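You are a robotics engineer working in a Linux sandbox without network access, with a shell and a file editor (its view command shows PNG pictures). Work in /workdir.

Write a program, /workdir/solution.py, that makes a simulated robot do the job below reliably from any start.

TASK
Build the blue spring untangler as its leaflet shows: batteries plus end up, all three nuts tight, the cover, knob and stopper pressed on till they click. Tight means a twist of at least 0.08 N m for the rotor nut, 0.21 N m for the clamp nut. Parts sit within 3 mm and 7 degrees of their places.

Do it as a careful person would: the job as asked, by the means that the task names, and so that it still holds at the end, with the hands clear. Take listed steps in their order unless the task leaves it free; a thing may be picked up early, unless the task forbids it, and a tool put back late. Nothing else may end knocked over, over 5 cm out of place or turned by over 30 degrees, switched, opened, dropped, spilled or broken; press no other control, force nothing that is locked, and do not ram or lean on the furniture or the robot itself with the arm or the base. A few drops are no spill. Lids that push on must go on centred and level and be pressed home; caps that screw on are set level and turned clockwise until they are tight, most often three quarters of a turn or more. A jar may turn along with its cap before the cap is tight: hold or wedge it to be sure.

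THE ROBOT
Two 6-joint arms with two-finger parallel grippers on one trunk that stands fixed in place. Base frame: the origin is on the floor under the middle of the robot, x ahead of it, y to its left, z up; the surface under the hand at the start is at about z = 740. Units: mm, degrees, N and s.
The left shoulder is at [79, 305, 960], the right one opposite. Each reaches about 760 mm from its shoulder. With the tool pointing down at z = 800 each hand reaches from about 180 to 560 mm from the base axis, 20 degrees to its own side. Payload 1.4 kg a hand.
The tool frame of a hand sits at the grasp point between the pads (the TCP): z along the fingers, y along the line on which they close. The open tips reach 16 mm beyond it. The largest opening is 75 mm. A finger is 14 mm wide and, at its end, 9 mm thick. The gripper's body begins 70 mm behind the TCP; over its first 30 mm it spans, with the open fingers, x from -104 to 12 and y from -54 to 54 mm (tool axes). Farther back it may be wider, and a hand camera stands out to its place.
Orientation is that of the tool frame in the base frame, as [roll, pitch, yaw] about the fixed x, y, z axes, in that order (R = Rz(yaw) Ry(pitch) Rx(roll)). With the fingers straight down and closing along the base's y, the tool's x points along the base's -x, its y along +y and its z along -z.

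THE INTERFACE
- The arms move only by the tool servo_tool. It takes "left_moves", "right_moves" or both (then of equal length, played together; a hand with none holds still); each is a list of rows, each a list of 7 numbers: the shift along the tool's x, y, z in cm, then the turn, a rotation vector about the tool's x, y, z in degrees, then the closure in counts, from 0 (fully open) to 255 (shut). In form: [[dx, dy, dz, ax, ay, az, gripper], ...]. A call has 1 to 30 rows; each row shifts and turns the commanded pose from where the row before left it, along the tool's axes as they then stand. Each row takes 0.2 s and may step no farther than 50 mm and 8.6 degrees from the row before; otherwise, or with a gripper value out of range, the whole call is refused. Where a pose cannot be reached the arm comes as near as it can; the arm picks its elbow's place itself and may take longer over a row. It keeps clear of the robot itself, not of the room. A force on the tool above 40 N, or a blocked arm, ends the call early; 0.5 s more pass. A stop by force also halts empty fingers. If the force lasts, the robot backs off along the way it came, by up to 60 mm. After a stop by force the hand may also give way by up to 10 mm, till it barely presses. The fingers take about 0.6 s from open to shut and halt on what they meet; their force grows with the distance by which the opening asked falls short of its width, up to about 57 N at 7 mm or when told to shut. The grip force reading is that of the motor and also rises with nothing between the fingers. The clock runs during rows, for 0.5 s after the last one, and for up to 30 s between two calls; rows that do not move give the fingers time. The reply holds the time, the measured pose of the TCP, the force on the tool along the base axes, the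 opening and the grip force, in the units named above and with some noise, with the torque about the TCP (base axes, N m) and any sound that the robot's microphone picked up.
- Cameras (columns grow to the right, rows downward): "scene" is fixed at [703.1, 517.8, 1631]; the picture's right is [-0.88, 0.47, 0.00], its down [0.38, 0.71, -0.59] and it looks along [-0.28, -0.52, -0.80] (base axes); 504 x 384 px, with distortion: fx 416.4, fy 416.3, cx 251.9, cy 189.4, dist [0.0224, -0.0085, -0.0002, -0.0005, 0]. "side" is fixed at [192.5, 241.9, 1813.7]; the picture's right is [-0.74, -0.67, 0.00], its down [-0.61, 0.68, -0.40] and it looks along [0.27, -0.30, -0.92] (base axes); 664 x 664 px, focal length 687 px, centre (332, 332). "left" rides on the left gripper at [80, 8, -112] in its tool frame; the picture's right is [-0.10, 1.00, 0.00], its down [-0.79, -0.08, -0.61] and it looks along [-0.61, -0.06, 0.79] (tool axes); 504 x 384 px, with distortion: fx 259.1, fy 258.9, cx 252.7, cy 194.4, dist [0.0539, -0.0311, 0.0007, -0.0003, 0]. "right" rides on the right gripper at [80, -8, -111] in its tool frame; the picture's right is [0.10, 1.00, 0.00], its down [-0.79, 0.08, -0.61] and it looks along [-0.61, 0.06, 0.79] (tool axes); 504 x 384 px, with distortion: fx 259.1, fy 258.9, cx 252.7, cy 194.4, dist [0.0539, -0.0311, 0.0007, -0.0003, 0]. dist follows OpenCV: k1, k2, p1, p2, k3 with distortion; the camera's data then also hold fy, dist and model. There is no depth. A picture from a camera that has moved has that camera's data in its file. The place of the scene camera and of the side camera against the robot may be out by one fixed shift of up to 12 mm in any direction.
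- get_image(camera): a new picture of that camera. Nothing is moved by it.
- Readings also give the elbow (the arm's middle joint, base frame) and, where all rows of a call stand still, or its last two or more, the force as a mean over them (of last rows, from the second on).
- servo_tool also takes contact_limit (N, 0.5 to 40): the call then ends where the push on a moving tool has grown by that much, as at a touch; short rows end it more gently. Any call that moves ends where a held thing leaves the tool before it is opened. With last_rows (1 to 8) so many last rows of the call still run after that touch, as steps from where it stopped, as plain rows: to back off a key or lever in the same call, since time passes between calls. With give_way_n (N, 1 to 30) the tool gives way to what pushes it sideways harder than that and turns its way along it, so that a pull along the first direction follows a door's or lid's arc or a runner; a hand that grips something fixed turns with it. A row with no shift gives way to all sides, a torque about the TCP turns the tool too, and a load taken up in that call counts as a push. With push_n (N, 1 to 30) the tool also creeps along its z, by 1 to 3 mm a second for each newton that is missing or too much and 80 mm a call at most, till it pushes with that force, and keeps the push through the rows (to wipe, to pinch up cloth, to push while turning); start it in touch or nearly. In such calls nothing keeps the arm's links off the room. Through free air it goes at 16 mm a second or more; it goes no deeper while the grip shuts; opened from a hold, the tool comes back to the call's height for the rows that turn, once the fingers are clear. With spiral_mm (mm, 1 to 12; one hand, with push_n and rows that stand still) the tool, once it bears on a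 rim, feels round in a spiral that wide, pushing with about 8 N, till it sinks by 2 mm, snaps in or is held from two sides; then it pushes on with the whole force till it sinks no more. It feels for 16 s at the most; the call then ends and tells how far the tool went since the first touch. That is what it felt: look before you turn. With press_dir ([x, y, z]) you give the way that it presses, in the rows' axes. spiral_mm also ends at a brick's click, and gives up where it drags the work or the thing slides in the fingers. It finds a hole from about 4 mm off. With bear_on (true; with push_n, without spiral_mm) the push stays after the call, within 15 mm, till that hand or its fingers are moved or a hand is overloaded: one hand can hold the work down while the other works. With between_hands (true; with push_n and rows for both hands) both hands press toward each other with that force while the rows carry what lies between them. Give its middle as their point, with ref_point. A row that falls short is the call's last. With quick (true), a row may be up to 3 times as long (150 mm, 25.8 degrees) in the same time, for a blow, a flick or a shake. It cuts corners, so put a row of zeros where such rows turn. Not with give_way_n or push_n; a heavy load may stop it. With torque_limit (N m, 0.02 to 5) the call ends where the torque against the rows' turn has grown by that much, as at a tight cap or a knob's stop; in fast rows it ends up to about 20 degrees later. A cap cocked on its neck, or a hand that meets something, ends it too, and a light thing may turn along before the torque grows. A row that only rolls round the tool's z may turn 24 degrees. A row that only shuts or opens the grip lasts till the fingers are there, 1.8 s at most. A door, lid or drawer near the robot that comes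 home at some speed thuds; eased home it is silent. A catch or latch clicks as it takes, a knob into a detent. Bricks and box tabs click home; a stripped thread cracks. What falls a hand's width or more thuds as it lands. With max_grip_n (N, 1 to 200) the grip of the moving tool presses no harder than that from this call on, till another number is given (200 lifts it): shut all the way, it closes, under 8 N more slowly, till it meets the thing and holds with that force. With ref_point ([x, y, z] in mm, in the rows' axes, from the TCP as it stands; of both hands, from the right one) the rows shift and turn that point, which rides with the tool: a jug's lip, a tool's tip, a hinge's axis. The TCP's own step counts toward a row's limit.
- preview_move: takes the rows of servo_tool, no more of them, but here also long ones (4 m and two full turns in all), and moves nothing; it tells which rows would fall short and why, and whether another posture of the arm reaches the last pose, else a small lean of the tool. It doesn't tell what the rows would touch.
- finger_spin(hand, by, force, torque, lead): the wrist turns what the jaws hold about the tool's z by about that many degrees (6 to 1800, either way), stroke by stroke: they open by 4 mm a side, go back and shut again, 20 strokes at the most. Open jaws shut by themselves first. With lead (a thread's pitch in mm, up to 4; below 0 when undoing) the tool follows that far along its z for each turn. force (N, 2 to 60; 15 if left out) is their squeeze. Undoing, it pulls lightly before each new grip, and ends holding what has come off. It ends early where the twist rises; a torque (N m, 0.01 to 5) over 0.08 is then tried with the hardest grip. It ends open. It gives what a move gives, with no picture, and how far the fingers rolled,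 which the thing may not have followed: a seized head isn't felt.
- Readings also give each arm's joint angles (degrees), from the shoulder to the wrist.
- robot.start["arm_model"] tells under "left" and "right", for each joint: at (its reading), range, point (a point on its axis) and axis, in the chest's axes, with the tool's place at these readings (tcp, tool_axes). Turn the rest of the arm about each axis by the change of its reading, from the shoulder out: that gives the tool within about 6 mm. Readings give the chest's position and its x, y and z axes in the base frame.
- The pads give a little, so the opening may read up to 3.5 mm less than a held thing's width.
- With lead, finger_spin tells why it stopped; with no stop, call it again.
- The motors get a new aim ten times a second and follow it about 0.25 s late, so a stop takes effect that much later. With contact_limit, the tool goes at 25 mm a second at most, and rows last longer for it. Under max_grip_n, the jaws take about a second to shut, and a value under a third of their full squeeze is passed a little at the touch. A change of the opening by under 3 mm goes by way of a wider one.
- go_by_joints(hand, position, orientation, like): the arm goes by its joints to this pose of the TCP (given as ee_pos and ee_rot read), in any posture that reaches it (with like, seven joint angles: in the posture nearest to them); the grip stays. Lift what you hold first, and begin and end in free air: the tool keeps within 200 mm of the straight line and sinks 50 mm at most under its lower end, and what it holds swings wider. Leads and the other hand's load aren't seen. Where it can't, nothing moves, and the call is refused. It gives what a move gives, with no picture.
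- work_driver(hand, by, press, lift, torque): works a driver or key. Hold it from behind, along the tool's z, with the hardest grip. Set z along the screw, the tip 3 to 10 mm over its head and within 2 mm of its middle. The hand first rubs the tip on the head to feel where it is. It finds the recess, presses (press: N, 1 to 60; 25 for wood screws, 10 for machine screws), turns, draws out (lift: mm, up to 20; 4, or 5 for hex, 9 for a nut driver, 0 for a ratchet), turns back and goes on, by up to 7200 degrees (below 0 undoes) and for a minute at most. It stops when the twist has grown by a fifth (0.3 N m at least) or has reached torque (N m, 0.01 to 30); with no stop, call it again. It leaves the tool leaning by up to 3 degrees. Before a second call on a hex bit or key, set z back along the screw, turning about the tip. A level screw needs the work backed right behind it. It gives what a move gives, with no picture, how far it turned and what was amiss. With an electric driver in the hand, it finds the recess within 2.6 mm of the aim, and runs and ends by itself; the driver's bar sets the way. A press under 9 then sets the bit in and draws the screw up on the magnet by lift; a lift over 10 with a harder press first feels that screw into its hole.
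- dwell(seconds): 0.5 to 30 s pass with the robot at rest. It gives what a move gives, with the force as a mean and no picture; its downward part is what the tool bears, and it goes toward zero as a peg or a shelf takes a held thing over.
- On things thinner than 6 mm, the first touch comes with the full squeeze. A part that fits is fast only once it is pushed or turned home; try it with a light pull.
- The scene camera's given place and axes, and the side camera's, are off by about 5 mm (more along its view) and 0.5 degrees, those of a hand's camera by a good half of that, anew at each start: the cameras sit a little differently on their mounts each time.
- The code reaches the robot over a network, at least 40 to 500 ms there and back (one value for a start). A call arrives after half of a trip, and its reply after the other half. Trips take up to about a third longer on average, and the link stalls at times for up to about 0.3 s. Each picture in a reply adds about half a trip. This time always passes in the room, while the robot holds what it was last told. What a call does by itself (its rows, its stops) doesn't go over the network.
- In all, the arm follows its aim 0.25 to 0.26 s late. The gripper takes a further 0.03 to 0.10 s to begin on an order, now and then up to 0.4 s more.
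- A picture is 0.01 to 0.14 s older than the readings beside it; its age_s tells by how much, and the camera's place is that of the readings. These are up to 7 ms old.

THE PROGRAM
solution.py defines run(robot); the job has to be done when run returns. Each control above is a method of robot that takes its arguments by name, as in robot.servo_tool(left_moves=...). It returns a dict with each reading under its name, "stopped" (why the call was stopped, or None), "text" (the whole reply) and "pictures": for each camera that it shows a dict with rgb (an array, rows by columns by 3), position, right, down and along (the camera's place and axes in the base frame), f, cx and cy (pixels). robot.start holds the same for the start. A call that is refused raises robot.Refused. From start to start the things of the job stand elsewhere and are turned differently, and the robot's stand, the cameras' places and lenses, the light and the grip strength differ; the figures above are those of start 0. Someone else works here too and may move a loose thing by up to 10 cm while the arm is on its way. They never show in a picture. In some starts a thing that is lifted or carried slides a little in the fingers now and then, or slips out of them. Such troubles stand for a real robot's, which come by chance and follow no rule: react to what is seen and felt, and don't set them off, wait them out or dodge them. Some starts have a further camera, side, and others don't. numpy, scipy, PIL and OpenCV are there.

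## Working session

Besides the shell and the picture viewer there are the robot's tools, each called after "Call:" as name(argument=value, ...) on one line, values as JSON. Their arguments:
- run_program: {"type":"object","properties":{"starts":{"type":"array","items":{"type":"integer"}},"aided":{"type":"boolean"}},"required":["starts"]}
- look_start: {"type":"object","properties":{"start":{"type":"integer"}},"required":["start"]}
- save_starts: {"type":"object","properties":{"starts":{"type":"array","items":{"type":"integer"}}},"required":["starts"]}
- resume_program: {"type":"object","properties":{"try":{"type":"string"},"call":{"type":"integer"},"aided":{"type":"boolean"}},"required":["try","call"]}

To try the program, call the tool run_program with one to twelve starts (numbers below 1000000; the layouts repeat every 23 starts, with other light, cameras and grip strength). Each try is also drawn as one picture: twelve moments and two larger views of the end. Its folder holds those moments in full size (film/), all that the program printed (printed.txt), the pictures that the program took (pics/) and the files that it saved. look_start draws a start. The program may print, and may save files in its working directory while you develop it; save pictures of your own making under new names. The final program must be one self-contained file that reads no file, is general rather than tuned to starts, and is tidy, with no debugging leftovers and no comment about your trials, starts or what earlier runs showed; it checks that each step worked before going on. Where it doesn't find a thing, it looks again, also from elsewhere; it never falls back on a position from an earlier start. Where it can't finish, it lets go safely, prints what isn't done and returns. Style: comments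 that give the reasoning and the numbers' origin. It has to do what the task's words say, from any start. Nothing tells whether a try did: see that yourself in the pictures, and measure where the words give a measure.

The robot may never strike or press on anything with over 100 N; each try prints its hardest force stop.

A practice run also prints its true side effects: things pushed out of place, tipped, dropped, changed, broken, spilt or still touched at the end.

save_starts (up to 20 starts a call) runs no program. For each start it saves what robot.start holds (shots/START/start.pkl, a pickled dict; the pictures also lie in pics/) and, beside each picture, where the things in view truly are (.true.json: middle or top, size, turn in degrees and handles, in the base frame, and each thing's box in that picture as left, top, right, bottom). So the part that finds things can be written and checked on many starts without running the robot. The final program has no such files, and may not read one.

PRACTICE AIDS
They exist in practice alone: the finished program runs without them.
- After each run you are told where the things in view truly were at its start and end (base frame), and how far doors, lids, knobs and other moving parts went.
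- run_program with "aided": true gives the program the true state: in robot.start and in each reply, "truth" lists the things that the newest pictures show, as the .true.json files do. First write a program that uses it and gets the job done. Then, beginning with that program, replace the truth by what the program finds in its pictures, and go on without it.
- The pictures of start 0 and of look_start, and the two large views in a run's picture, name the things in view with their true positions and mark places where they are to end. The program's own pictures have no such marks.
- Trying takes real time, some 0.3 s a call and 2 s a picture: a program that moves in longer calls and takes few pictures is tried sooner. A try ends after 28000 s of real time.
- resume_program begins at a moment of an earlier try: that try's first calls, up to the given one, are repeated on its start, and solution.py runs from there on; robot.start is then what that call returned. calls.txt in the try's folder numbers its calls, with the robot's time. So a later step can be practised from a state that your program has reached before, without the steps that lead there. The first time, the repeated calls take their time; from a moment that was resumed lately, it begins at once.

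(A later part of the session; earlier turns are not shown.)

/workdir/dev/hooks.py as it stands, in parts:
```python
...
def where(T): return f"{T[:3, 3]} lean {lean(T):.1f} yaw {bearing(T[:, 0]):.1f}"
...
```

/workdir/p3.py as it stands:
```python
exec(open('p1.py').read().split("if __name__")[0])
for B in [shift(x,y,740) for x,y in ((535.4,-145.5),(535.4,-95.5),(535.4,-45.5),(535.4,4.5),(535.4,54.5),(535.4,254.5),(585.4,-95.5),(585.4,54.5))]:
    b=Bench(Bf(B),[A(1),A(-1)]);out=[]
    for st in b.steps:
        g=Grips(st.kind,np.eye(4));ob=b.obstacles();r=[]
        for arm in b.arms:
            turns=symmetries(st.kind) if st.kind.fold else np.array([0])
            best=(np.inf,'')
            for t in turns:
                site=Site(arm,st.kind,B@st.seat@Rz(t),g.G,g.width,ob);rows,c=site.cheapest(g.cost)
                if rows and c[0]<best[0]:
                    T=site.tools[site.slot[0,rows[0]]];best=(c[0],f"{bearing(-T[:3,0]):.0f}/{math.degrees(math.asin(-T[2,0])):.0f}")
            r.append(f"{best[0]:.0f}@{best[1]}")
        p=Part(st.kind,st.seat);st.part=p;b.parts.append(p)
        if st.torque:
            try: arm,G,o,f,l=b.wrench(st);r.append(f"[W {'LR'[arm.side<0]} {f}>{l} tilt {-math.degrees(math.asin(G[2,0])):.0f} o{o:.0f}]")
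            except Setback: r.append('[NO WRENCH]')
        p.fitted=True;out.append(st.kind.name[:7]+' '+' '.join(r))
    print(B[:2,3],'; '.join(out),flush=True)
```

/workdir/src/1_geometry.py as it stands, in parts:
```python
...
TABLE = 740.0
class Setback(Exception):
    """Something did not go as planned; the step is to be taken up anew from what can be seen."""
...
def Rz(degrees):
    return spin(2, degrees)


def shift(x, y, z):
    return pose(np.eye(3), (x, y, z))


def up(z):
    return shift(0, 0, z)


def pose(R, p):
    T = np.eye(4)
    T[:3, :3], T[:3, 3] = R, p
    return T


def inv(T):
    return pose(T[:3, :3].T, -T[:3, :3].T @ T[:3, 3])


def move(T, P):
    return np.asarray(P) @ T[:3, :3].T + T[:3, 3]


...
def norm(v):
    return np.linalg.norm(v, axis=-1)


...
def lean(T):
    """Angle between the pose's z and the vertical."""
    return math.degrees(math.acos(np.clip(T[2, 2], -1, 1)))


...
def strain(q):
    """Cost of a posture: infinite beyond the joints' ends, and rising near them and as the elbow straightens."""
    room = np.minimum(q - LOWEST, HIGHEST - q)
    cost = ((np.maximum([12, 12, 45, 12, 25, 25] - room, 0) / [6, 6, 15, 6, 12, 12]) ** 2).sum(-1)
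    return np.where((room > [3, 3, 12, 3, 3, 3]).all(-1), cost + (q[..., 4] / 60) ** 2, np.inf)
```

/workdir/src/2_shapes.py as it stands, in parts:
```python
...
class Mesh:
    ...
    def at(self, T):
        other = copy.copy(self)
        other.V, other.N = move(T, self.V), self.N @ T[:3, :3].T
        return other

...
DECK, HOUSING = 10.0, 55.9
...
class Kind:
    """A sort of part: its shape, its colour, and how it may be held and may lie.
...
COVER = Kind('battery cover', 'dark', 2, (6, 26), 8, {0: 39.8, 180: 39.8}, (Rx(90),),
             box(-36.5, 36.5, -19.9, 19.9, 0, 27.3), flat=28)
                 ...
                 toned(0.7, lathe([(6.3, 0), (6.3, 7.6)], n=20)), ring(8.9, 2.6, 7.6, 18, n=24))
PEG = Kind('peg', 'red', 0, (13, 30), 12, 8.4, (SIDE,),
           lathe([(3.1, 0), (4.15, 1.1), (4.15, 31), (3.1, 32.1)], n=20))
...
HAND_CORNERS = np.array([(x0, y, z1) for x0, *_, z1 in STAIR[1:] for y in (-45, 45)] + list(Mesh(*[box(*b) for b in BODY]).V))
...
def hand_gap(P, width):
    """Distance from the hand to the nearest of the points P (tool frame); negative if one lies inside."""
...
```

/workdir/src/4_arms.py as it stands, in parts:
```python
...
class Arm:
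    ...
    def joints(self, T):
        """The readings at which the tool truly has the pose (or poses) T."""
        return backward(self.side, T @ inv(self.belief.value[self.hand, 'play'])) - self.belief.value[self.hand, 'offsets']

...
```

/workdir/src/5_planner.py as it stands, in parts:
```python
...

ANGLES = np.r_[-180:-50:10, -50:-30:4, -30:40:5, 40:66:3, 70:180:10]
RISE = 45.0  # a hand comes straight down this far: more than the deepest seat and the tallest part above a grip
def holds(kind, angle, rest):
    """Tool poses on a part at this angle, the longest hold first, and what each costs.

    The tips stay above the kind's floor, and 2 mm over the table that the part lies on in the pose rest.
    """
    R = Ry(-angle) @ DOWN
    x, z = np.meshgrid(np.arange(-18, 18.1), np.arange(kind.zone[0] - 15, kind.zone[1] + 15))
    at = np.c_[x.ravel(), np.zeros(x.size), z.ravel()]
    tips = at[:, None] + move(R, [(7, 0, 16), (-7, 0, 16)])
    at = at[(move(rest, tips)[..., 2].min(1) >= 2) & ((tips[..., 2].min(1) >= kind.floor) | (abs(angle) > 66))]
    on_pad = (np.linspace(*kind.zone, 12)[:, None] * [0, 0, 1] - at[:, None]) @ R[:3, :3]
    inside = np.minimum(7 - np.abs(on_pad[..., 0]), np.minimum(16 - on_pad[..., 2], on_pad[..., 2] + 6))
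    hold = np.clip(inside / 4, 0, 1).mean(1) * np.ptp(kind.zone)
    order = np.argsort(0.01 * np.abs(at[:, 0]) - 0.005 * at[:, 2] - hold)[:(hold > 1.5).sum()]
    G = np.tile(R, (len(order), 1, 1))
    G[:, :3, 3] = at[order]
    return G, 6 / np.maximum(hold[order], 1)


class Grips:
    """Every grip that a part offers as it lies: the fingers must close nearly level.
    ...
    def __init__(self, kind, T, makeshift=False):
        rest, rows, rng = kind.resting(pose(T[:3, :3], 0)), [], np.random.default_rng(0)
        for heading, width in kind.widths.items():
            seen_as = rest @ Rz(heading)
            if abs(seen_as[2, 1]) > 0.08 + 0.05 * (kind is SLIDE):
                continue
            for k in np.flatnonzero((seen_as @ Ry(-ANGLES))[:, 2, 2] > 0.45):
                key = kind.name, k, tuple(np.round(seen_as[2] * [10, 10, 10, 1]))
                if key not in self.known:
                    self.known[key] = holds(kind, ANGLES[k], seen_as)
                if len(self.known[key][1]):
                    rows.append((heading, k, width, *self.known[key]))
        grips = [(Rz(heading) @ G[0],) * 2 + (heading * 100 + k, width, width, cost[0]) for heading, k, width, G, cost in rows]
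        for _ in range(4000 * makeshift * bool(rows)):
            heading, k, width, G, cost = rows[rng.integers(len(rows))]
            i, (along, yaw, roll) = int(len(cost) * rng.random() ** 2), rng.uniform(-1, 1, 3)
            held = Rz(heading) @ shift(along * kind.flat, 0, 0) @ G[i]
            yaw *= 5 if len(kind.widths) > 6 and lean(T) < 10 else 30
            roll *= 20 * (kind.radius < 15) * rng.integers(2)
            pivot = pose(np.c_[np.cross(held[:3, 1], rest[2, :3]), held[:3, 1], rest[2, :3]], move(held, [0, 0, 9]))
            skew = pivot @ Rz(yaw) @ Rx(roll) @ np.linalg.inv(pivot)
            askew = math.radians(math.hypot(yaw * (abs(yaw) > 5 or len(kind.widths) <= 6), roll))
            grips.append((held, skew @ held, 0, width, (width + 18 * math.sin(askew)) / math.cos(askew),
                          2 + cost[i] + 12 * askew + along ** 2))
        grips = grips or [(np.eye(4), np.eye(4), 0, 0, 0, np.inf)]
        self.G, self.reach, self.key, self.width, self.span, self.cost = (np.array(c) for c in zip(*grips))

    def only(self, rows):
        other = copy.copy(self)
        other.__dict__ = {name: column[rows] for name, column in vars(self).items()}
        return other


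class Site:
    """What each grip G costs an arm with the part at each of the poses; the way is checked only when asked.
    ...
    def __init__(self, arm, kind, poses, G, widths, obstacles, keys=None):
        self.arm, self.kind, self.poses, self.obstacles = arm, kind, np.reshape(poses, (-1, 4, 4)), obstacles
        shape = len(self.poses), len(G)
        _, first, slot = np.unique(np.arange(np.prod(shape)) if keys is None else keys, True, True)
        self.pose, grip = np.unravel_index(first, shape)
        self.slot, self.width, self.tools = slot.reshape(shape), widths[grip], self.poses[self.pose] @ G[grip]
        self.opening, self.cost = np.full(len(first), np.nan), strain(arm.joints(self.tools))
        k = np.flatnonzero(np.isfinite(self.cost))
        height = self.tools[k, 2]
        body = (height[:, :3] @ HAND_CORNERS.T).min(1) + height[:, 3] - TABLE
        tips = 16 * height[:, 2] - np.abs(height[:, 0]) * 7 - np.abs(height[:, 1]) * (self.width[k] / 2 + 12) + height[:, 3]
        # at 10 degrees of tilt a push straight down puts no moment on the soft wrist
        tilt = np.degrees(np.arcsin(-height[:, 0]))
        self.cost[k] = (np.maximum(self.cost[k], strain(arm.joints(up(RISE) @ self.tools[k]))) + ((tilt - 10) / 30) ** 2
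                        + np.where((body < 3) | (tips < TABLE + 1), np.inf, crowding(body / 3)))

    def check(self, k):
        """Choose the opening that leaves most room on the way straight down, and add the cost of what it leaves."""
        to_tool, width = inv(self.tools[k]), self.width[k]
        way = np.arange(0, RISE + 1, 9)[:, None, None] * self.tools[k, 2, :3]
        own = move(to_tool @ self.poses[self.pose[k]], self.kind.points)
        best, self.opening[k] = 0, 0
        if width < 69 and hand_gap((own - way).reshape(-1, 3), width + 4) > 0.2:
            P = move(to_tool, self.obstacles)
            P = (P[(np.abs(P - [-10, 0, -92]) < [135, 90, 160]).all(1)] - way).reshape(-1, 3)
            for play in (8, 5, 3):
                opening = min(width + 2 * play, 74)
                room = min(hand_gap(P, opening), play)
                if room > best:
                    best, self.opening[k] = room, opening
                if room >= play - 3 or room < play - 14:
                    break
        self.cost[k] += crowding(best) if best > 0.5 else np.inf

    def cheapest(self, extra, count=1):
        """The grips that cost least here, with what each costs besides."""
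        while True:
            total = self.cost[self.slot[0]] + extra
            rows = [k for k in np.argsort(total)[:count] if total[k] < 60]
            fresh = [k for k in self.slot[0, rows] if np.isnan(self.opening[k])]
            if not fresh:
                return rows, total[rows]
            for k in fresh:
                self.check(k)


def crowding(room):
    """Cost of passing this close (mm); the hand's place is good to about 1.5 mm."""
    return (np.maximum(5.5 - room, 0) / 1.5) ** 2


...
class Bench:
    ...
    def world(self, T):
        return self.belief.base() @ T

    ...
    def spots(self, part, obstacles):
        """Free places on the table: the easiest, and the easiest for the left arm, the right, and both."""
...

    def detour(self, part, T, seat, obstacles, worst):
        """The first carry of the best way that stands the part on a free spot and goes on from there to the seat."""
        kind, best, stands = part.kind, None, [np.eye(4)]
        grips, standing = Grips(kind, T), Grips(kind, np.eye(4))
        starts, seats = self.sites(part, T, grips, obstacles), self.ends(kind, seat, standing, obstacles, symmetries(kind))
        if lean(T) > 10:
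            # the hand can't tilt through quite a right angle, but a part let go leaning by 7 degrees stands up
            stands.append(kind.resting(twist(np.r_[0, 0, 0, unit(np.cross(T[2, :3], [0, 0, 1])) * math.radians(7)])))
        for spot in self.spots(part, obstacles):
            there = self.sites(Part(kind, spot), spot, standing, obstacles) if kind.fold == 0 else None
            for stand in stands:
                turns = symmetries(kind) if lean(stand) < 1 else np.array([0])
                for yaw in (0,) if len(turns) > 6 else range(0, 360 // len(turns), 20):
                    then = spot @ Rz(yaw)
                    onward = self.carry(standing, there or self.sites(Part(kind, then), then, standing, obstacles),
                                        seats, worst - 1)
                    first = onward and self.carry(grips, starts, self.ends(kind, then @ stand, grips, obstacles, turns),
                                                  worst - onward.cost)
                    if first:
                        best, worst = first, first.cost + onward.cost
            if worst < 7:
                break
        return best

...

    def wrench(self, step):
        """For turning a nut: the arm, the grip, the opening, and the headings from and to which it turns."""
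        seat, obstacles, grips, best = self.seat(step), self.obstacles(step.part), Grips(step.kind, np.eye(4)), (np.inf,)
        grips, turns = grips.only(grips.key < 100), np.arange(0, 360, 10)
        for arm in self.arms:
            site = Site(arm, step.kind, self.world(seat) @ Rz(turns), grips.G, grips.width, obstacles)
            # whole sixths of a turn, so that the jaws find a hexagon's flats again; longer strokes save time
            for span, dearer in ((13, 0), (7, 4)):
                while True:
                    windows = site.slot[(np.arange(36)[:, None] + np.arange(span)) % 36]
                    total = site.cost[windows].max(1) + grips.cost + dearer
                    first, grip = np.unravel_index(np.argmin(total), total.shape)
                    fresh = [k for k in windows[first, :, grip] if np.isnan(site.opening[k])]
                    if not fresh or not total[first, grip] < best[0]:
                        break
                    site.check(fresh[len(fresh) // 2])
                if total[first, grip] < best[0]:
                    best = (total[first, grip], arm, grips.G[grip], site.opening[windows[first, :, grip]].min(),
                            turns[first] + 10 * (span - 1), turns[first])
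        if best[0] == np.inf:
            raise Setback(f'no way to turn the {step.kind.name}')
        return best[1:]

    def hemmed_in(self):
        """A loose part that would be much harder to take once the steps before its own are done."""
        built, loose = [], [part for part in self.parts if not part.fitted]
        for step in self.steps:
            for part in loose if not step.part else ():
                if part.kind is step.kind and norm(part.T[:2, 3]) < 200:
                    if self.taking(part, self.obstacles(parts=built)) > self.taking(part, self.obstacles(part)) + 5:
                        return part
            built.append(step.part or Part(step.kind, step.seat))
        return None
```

```bash
cd /workdir && kill -- -$(cat /tmp/bash_jobs.1000/456473756dc3/pid) 2>/dev/null; cat > ed.py <<'E'
def sub(path, old, new, count=1):
    import glob
    path=glob.glob(f'/workdir/src/{path}*')[0] if len(path)<3 else path
    s=open(path).read(); assert old in s, (path, old[:70]); open(path,'w').write(s.replace(old,new,count))
def between(path, a, b, new):
    import glob
    path=glob.glob(f'/workdir/src/{path}*')[0] if len(path)<3 else path
    s=open(path).read(); i=s.index(a); j=s.index(b,i) if b else len(s); open(path,'w').write(s[:i]+new+s[j:])
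E
python3 - <<'E'
exec(open('/workdir/ed.py').read())
sub('5',"40:66:3, 70:180:10]","40:66:3, 70:80:5, 80:180:10]")
sub('5',"    The tips stay above the kind's floor, and 2 mm over the table that the part lies on in the pose rest.",
"    The tips stay above the kind's floor, and 2 mm over the table that the part lies on in the pose rest.\n    Of like holds, the one in the middle of the fingertip keeps the rest of the hand farthest off.")
sub('5',"| (abs(angle) > 66))]","| (abs(angle) > 66 and lean(rest) > 10))]")
sub('5',"order = np.argsort(0.01 * np.abs(at[:, 0]) - 0.005 * at[:, 2] - hold)","order = np.argsort(0.05 * norm(on_pad.mean(1) - [0, 0, 10]) - hold)")
sub('5',"[:, 2, 2] > 0.45):","[:, 2, 2] > 0.15):")
between('5',"    def check(self, k):","    def cheapest",'''    def check(self, k):
        """Choose the opening that leaves most room on the way straight down, and add the cost of what it leaves."""
        to_tool, width = inv(self.tools[k]), self.width[k]
        way = np.array([0, 9, 22, RISE])[:, None, None] * [0, 0, 1]
        own = (move(self.poses[self.pose[k]], self.kind.points) - way).reshape(-1, 3)
        best, self.opening[k] = 0, 0
        if width < 69 and hand_gap(move(to_tool, own), width + 4) > 0.2:
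            P = (self.obstacles[self.obstacles[:, 2] > self.lowest[k] - 8] - way).reshape(-1, 3)
            P = move(to_tool, P[P[:, 2] > self.lowest[k] - 8])
            for play in (8, 5, 3, 2):
                opening = min(width + 2 * play, 74)
                room = min(hand_gap(P, opening), play)
                if room > best:
                    best, self.opening[k] = room, opening
                if room >= play - 1 or room < play - 9:
                    break
        self.cost[k] += crowding(best) if best > 0.5 else np.inf

''')
between('5',"        self.arm, self.kind, self.poses, self.obstacles = arm","    def check",'''        self.arm, self.kind, self.poses = arm, kind, np.reshape(poses, (-1, 4, 4))
        self.obstacles = obstacles[cKDTree(self.poses[:, :3, 3]).query(obstacles, distance_upper_bound=240)[0] < 240]
        shape = len(self.poses), len(G)
        _, first, slot = np.unique(np.arange(np.prod(shape)) if keys is None else keys, True, True)
        self.pose, grip = np.unravel_index(first, shape)
        self.slot, self.width, self.tools = slot.reshape(shape), widths[grip], self.poses[self.pose] @ G[grip]
        height = self.tools[:, 2]
        body = (height[:, :3] @ HAND_CORNERS.T).min(1) + height[:, 3]
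        tips = 16 * height[:, 2] - np.abs(height[:, 0]) * 7 - np.abs(height[:, 1]) * (self.width / 2 + 12) + height[:, 3]
        self.opening, self.lowest = np.full(len(first), np.nan), np.minimum(body, tips)
        self.cost = np.where((body < TABLE + 3) | (tips < TABLE + 1), np.inf, crowding((body - TABLE) / 3))
        # at 10 degrees of tilt a push straight down puts no moment on the soft wrist
        self.cost += ((np.degrees(np.arcsin(-height[:, 0])) - 10) / 30) ** 2
        k = np.flatnonzero(np.isfinite(self.cost))
        self.cost[k] += np.maximum(*(strain(arm.joints(up(z) @ self.tools[k])) for z in (0, RISE)))

''')
sub('5',"        for spot in self.spots(part, obstacles):\n            there =","        for spot in self.spots(part, obstacles) + self.pedestal(part):\n            there =")
sub('5',"    def detour(self",'''    def pedestal(self, part):
        """The top of the closed battery cover: from there a small part can be taken with the hand nearly level,
        which on the table its camera forbids, and only so does a hand from afar get between the posts."""
        free = part.kind.radius < 25 and lean(part.T) < 10 and part.T[2, 3] < HOUSING
        return [shift(-5, 8, COVER.height) @ step.seat for step in self.steps if free and step.kind is COVER and step.part]

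    def detour(self''')
between('5',"    def wrench(self","    def hemmed_in",'''    def wrench(self, step):
        """For turning a nut: the arm, the grip, the opening, and the headings from and to which it turns."""
        seat, obstacles, grips, best = self.seat(step), self.obstacles(step.part), Grips(step.kind, np.eye(4)), (np.inf,)
        grips, turns = grips.only(grips.key < 100), np.arange(0, 360, 5)
        for arm in self.arms:
            site = Site(arm, step.kind, self.world(seat) @ Rz(turns), grips.G, grips.width, obstacles)
            for span in (120, 90, 70, 60, 50, 40, 30):
                while True:
                    windows = site.slot[(np.arange(72)[:, None] + np.arange(span // 5 + 1)) % 72]
                    total = site.cost[windows].max(1) + grips.cost + 300 / span  # short strokes take time
                    first, grip = np.unravel_index(np.argmin(total), total.shape)
                    fresh = [k for k in windows[first, :, grip] if np.isnan(site.opening[k])]
                    if not fresh or not total[first, grip] < best[0]:
                        break
                    site.check(fresh[len(fresh) // 2])
                if total[first, grip] < best[0]:
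                    best = (total[first, grip], arm, grips.G[grip], site.opening[windows[first, :, grip]].min(),
                            turns[first] + span, turns[first])
        if best[0] == np.inf:
            raise Setback(f'no way to turn the {step.kind.name}')
        return best[1:]

''')
sub('2',"PEG = Kind('peg', 'red', 0, (13, 30), 12, 8.4","PEG = Kind('peg', 'red', 0, (21, 31), 20.5, 8.4")
E
sed -i 's/^    print(B\[:2,3\],/    print(B[:2,3],round(time.process_time()),/' p3.py
sed -i 's/((535.4,-145.5),(535.4,-95.5),(535.4,-45.5),(535.4,4.5),(535.4,54.5),(535.4,254.5),(585.4,-95.5),(585.4,54.5))/((535.4,-145.5),(535.4,4.5),(535.4,254.5),(585.4,-95.5),(585.4,54.5))/' p3.py; time timeout 500 python3 p3.py
```

```text
[ 535.4 -145.5] 32 battery 3@-30/43 3@-30/43; battery 2@-10/40 2@-10/40; speed k 1@-90/25 1@90/15; battery 5@-0/55 5@-0/55; spacer inf@ inf@; rotor 10@-0/75 2@80/20; rotor n 8@-20/55 1@80/25 [W R 385>335 tilt 61 o24]; peg 5@-90/64 2@80/35; peg 6@-40/55 1@80/20; cup 2@-0/43 1@-0/30; drum 3@-60/52 1@60/20; chute 4@-0/55 2@-0/35; plate 4@-60/55 2@50/25; clamp n 2@-40/46 1@50/25 [W R 445>325 tilt 35 o38]; clamp n 4@-50/61 1@40/20 [W R 430>310 tilt 25 o38]; hopper 3@-40/55 1@30/25; stopper 3@-40/55 1@20/25
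[535.4   4.5] 59 battery 2@-80/35 5@-0/64; battery 2@-10/40 3@10/49; speed k 1@-90/15 2@20/30; battery 5@-0/55 5@-0/55; spacer inf@ inf@; rotor 10@-0/75 7@60/75; rotor n 6@-0/40 6@-0/40 [W L 385>335 tilt 61 o24]; peg 3@-90/43 3@80/43; peg 3@-80/40 3@90/46; cup 1@-0/30 1@-0/30; drum 1@-60/35 1@60/35; chute 2@-0/35 2@-0/35; plate 3@-50/40 3@50/40; clamp n 1@-40/30 2@50/40 [W L 375>285 tilt 35 o38]; clamp n 2@-50/40 1@40/30 [W R 435>345 tilt 35 o38]; hopper 1@-30/35 1@30/35; stopper 2@-30/40 2@30/40
[535.4 254.5] 76 battery 1@80/20 inf@; battery 2@-10/40 inf@; speed k 1@90/15 inf@; battery 4@-0/55 inf@; spacer inf@ inf@; rotor 2@60/10 7@60/75; rotor n 1@90/0 8@80/80 [W L 385>335 tilt 61 o24]; peg 1@-70/15 7@40/75; peg 1@70/15 9@80/75; cup 1@-0/30 inf@; drum 0@-60/15 5@60/75; chute 1@-0/35 inf@; plate 2@-50/20 7@60/75; clamp n 1@-40/20 10@40/80 [W L 415>295 tilt 20 o38]; clamp n 1@-50/20 4@50/64 [W L 410>290 tilt 20 o38]; hopper 1@-30/20 6@50/75; stopper 1@-10/20 6@50/75
[585.4 -95.5] 105 battery 3@-30/43 4@-10/58; battery 2@-10/40 2@-0/43; speed k 1@-80/30 2@20/25; battery 5@-0/55 5@-0/55; spacer inf@ inf@; rotor 10@-0/75 8@60/75; rotor n 8@-20/55 6@-0/40 [W R 385>335 tilt 61 o24]; peg 7@-0/61 5@40/61; peg 6@-40/55 5@80/49; cup 2@-0/40 1@-0/30; drum 3@-60/55 2@60/35; chute 3@-0/49 2@-0/35; plate 5@-60/55 3@50/40; clamp n 3@-50/49 2@50/40 [W R 430>340 tilt 46 o38]; clamp n 4@-40/61 2@40/35 [W R 430>340 tilt 43 o38]; hopper 3@-40/55 1@30/35; stopper 3@-40/58 2@20/40
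[585.4  54.5] 133 battery 3@-30/43 inf@; battery 2@-10/40 5@10/64; speed k 1@-90/15 3@30/46; battery 4@-0/55 19@-0/70; spacer inf@ inf@; rotor 9@-0/75 7@60/75; rotor n 6@-0/40 7@80/75 [W L 385>335 tilt 61 o24]; peg 5@-80/52 5@40/61; peg 5@-20/49 6@80/58; cup 1@-0/30 1@-0/30; drum 2@-60/40 3@60/49; chute 2@-0/35 2@-0/43; plate 3@-50/40 4@50/49; clamp n 2@-40/35 3@50/55 [W L 380>290 tilt 46 o38]; clamp n 2@-50/43 2@40/46 [W L 375>285 tilt 52 o38]; hopper 2@-30/40 3@30/49; stopper 2@-30/40 3@30/52
real	2m14.655s
user	2m13.383s
sys	0m0.233s
```

```bash
cd /workdir && ls && wc -l src/*.py dev/*.py
```

```text
basefits.pkl
basefits2.pkl
basefits3.pkl
build.sh
c1.py
closeups.pkl
colours.pkl
d1.py
d2.py
d3.py
dev
ed.py
f1.py
f2.py
f3.py
fitbase.py
fitbase2.py
g1.py
g2.py
guard_rows.pkl
hand0.py
handfit.pkl
layouts.pkl
lg.sh
lib.py
m1.py
m2.py
m3.py
m4.py
m5.py
p1.py
p2.py
p3.py
partfits.pkl
partfits_old.pkl
parts0.py
pics
rp.py
runs
s1.py
s2.py
s3.py
s4.py
s5.py
s6.py
s7.py
s8.py
sh.py
shots
solution.py
src
start0
sv.py
t1.py
t10.py
t11.py
t12.py
t13.py
t14.py
t15.py
t16.py
t17.py
t18.py
t19.py
t2.py
t20.py
t3.py
t4.py
t5.py
t6.py
t7.py
t8.pkl
t8.py
t9.py
v
v1.py
v2.py
v3.py
views006.pkl
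   177 src/1_geometry.py
   253 src/2_shapes.py
   201 src/3_vision.py
   227 src/4_arms.py
   393 src/5_planner.py
   297 src/6_workshop.py
   300 src/7_finding.py
   252 src/8_job.py
     3 dev/cfg.py
     1 dev/cfg2.py
    14 dev/dbg.py
    29 dev/ex1.py
    55 dev/ex2.py
    53 dev/ex3.py
    50 dev/ex4.py
    22 dev/ex5.py
   113 dev/hooks.py
    57 dev/kin.py
    23 dev/probe.py
    21 dev/run1.py
    26 dev/run2.py
    45 dev/screw1.py
    20 dev/shape.py
   283 dev/vis.py
  2915 total
```

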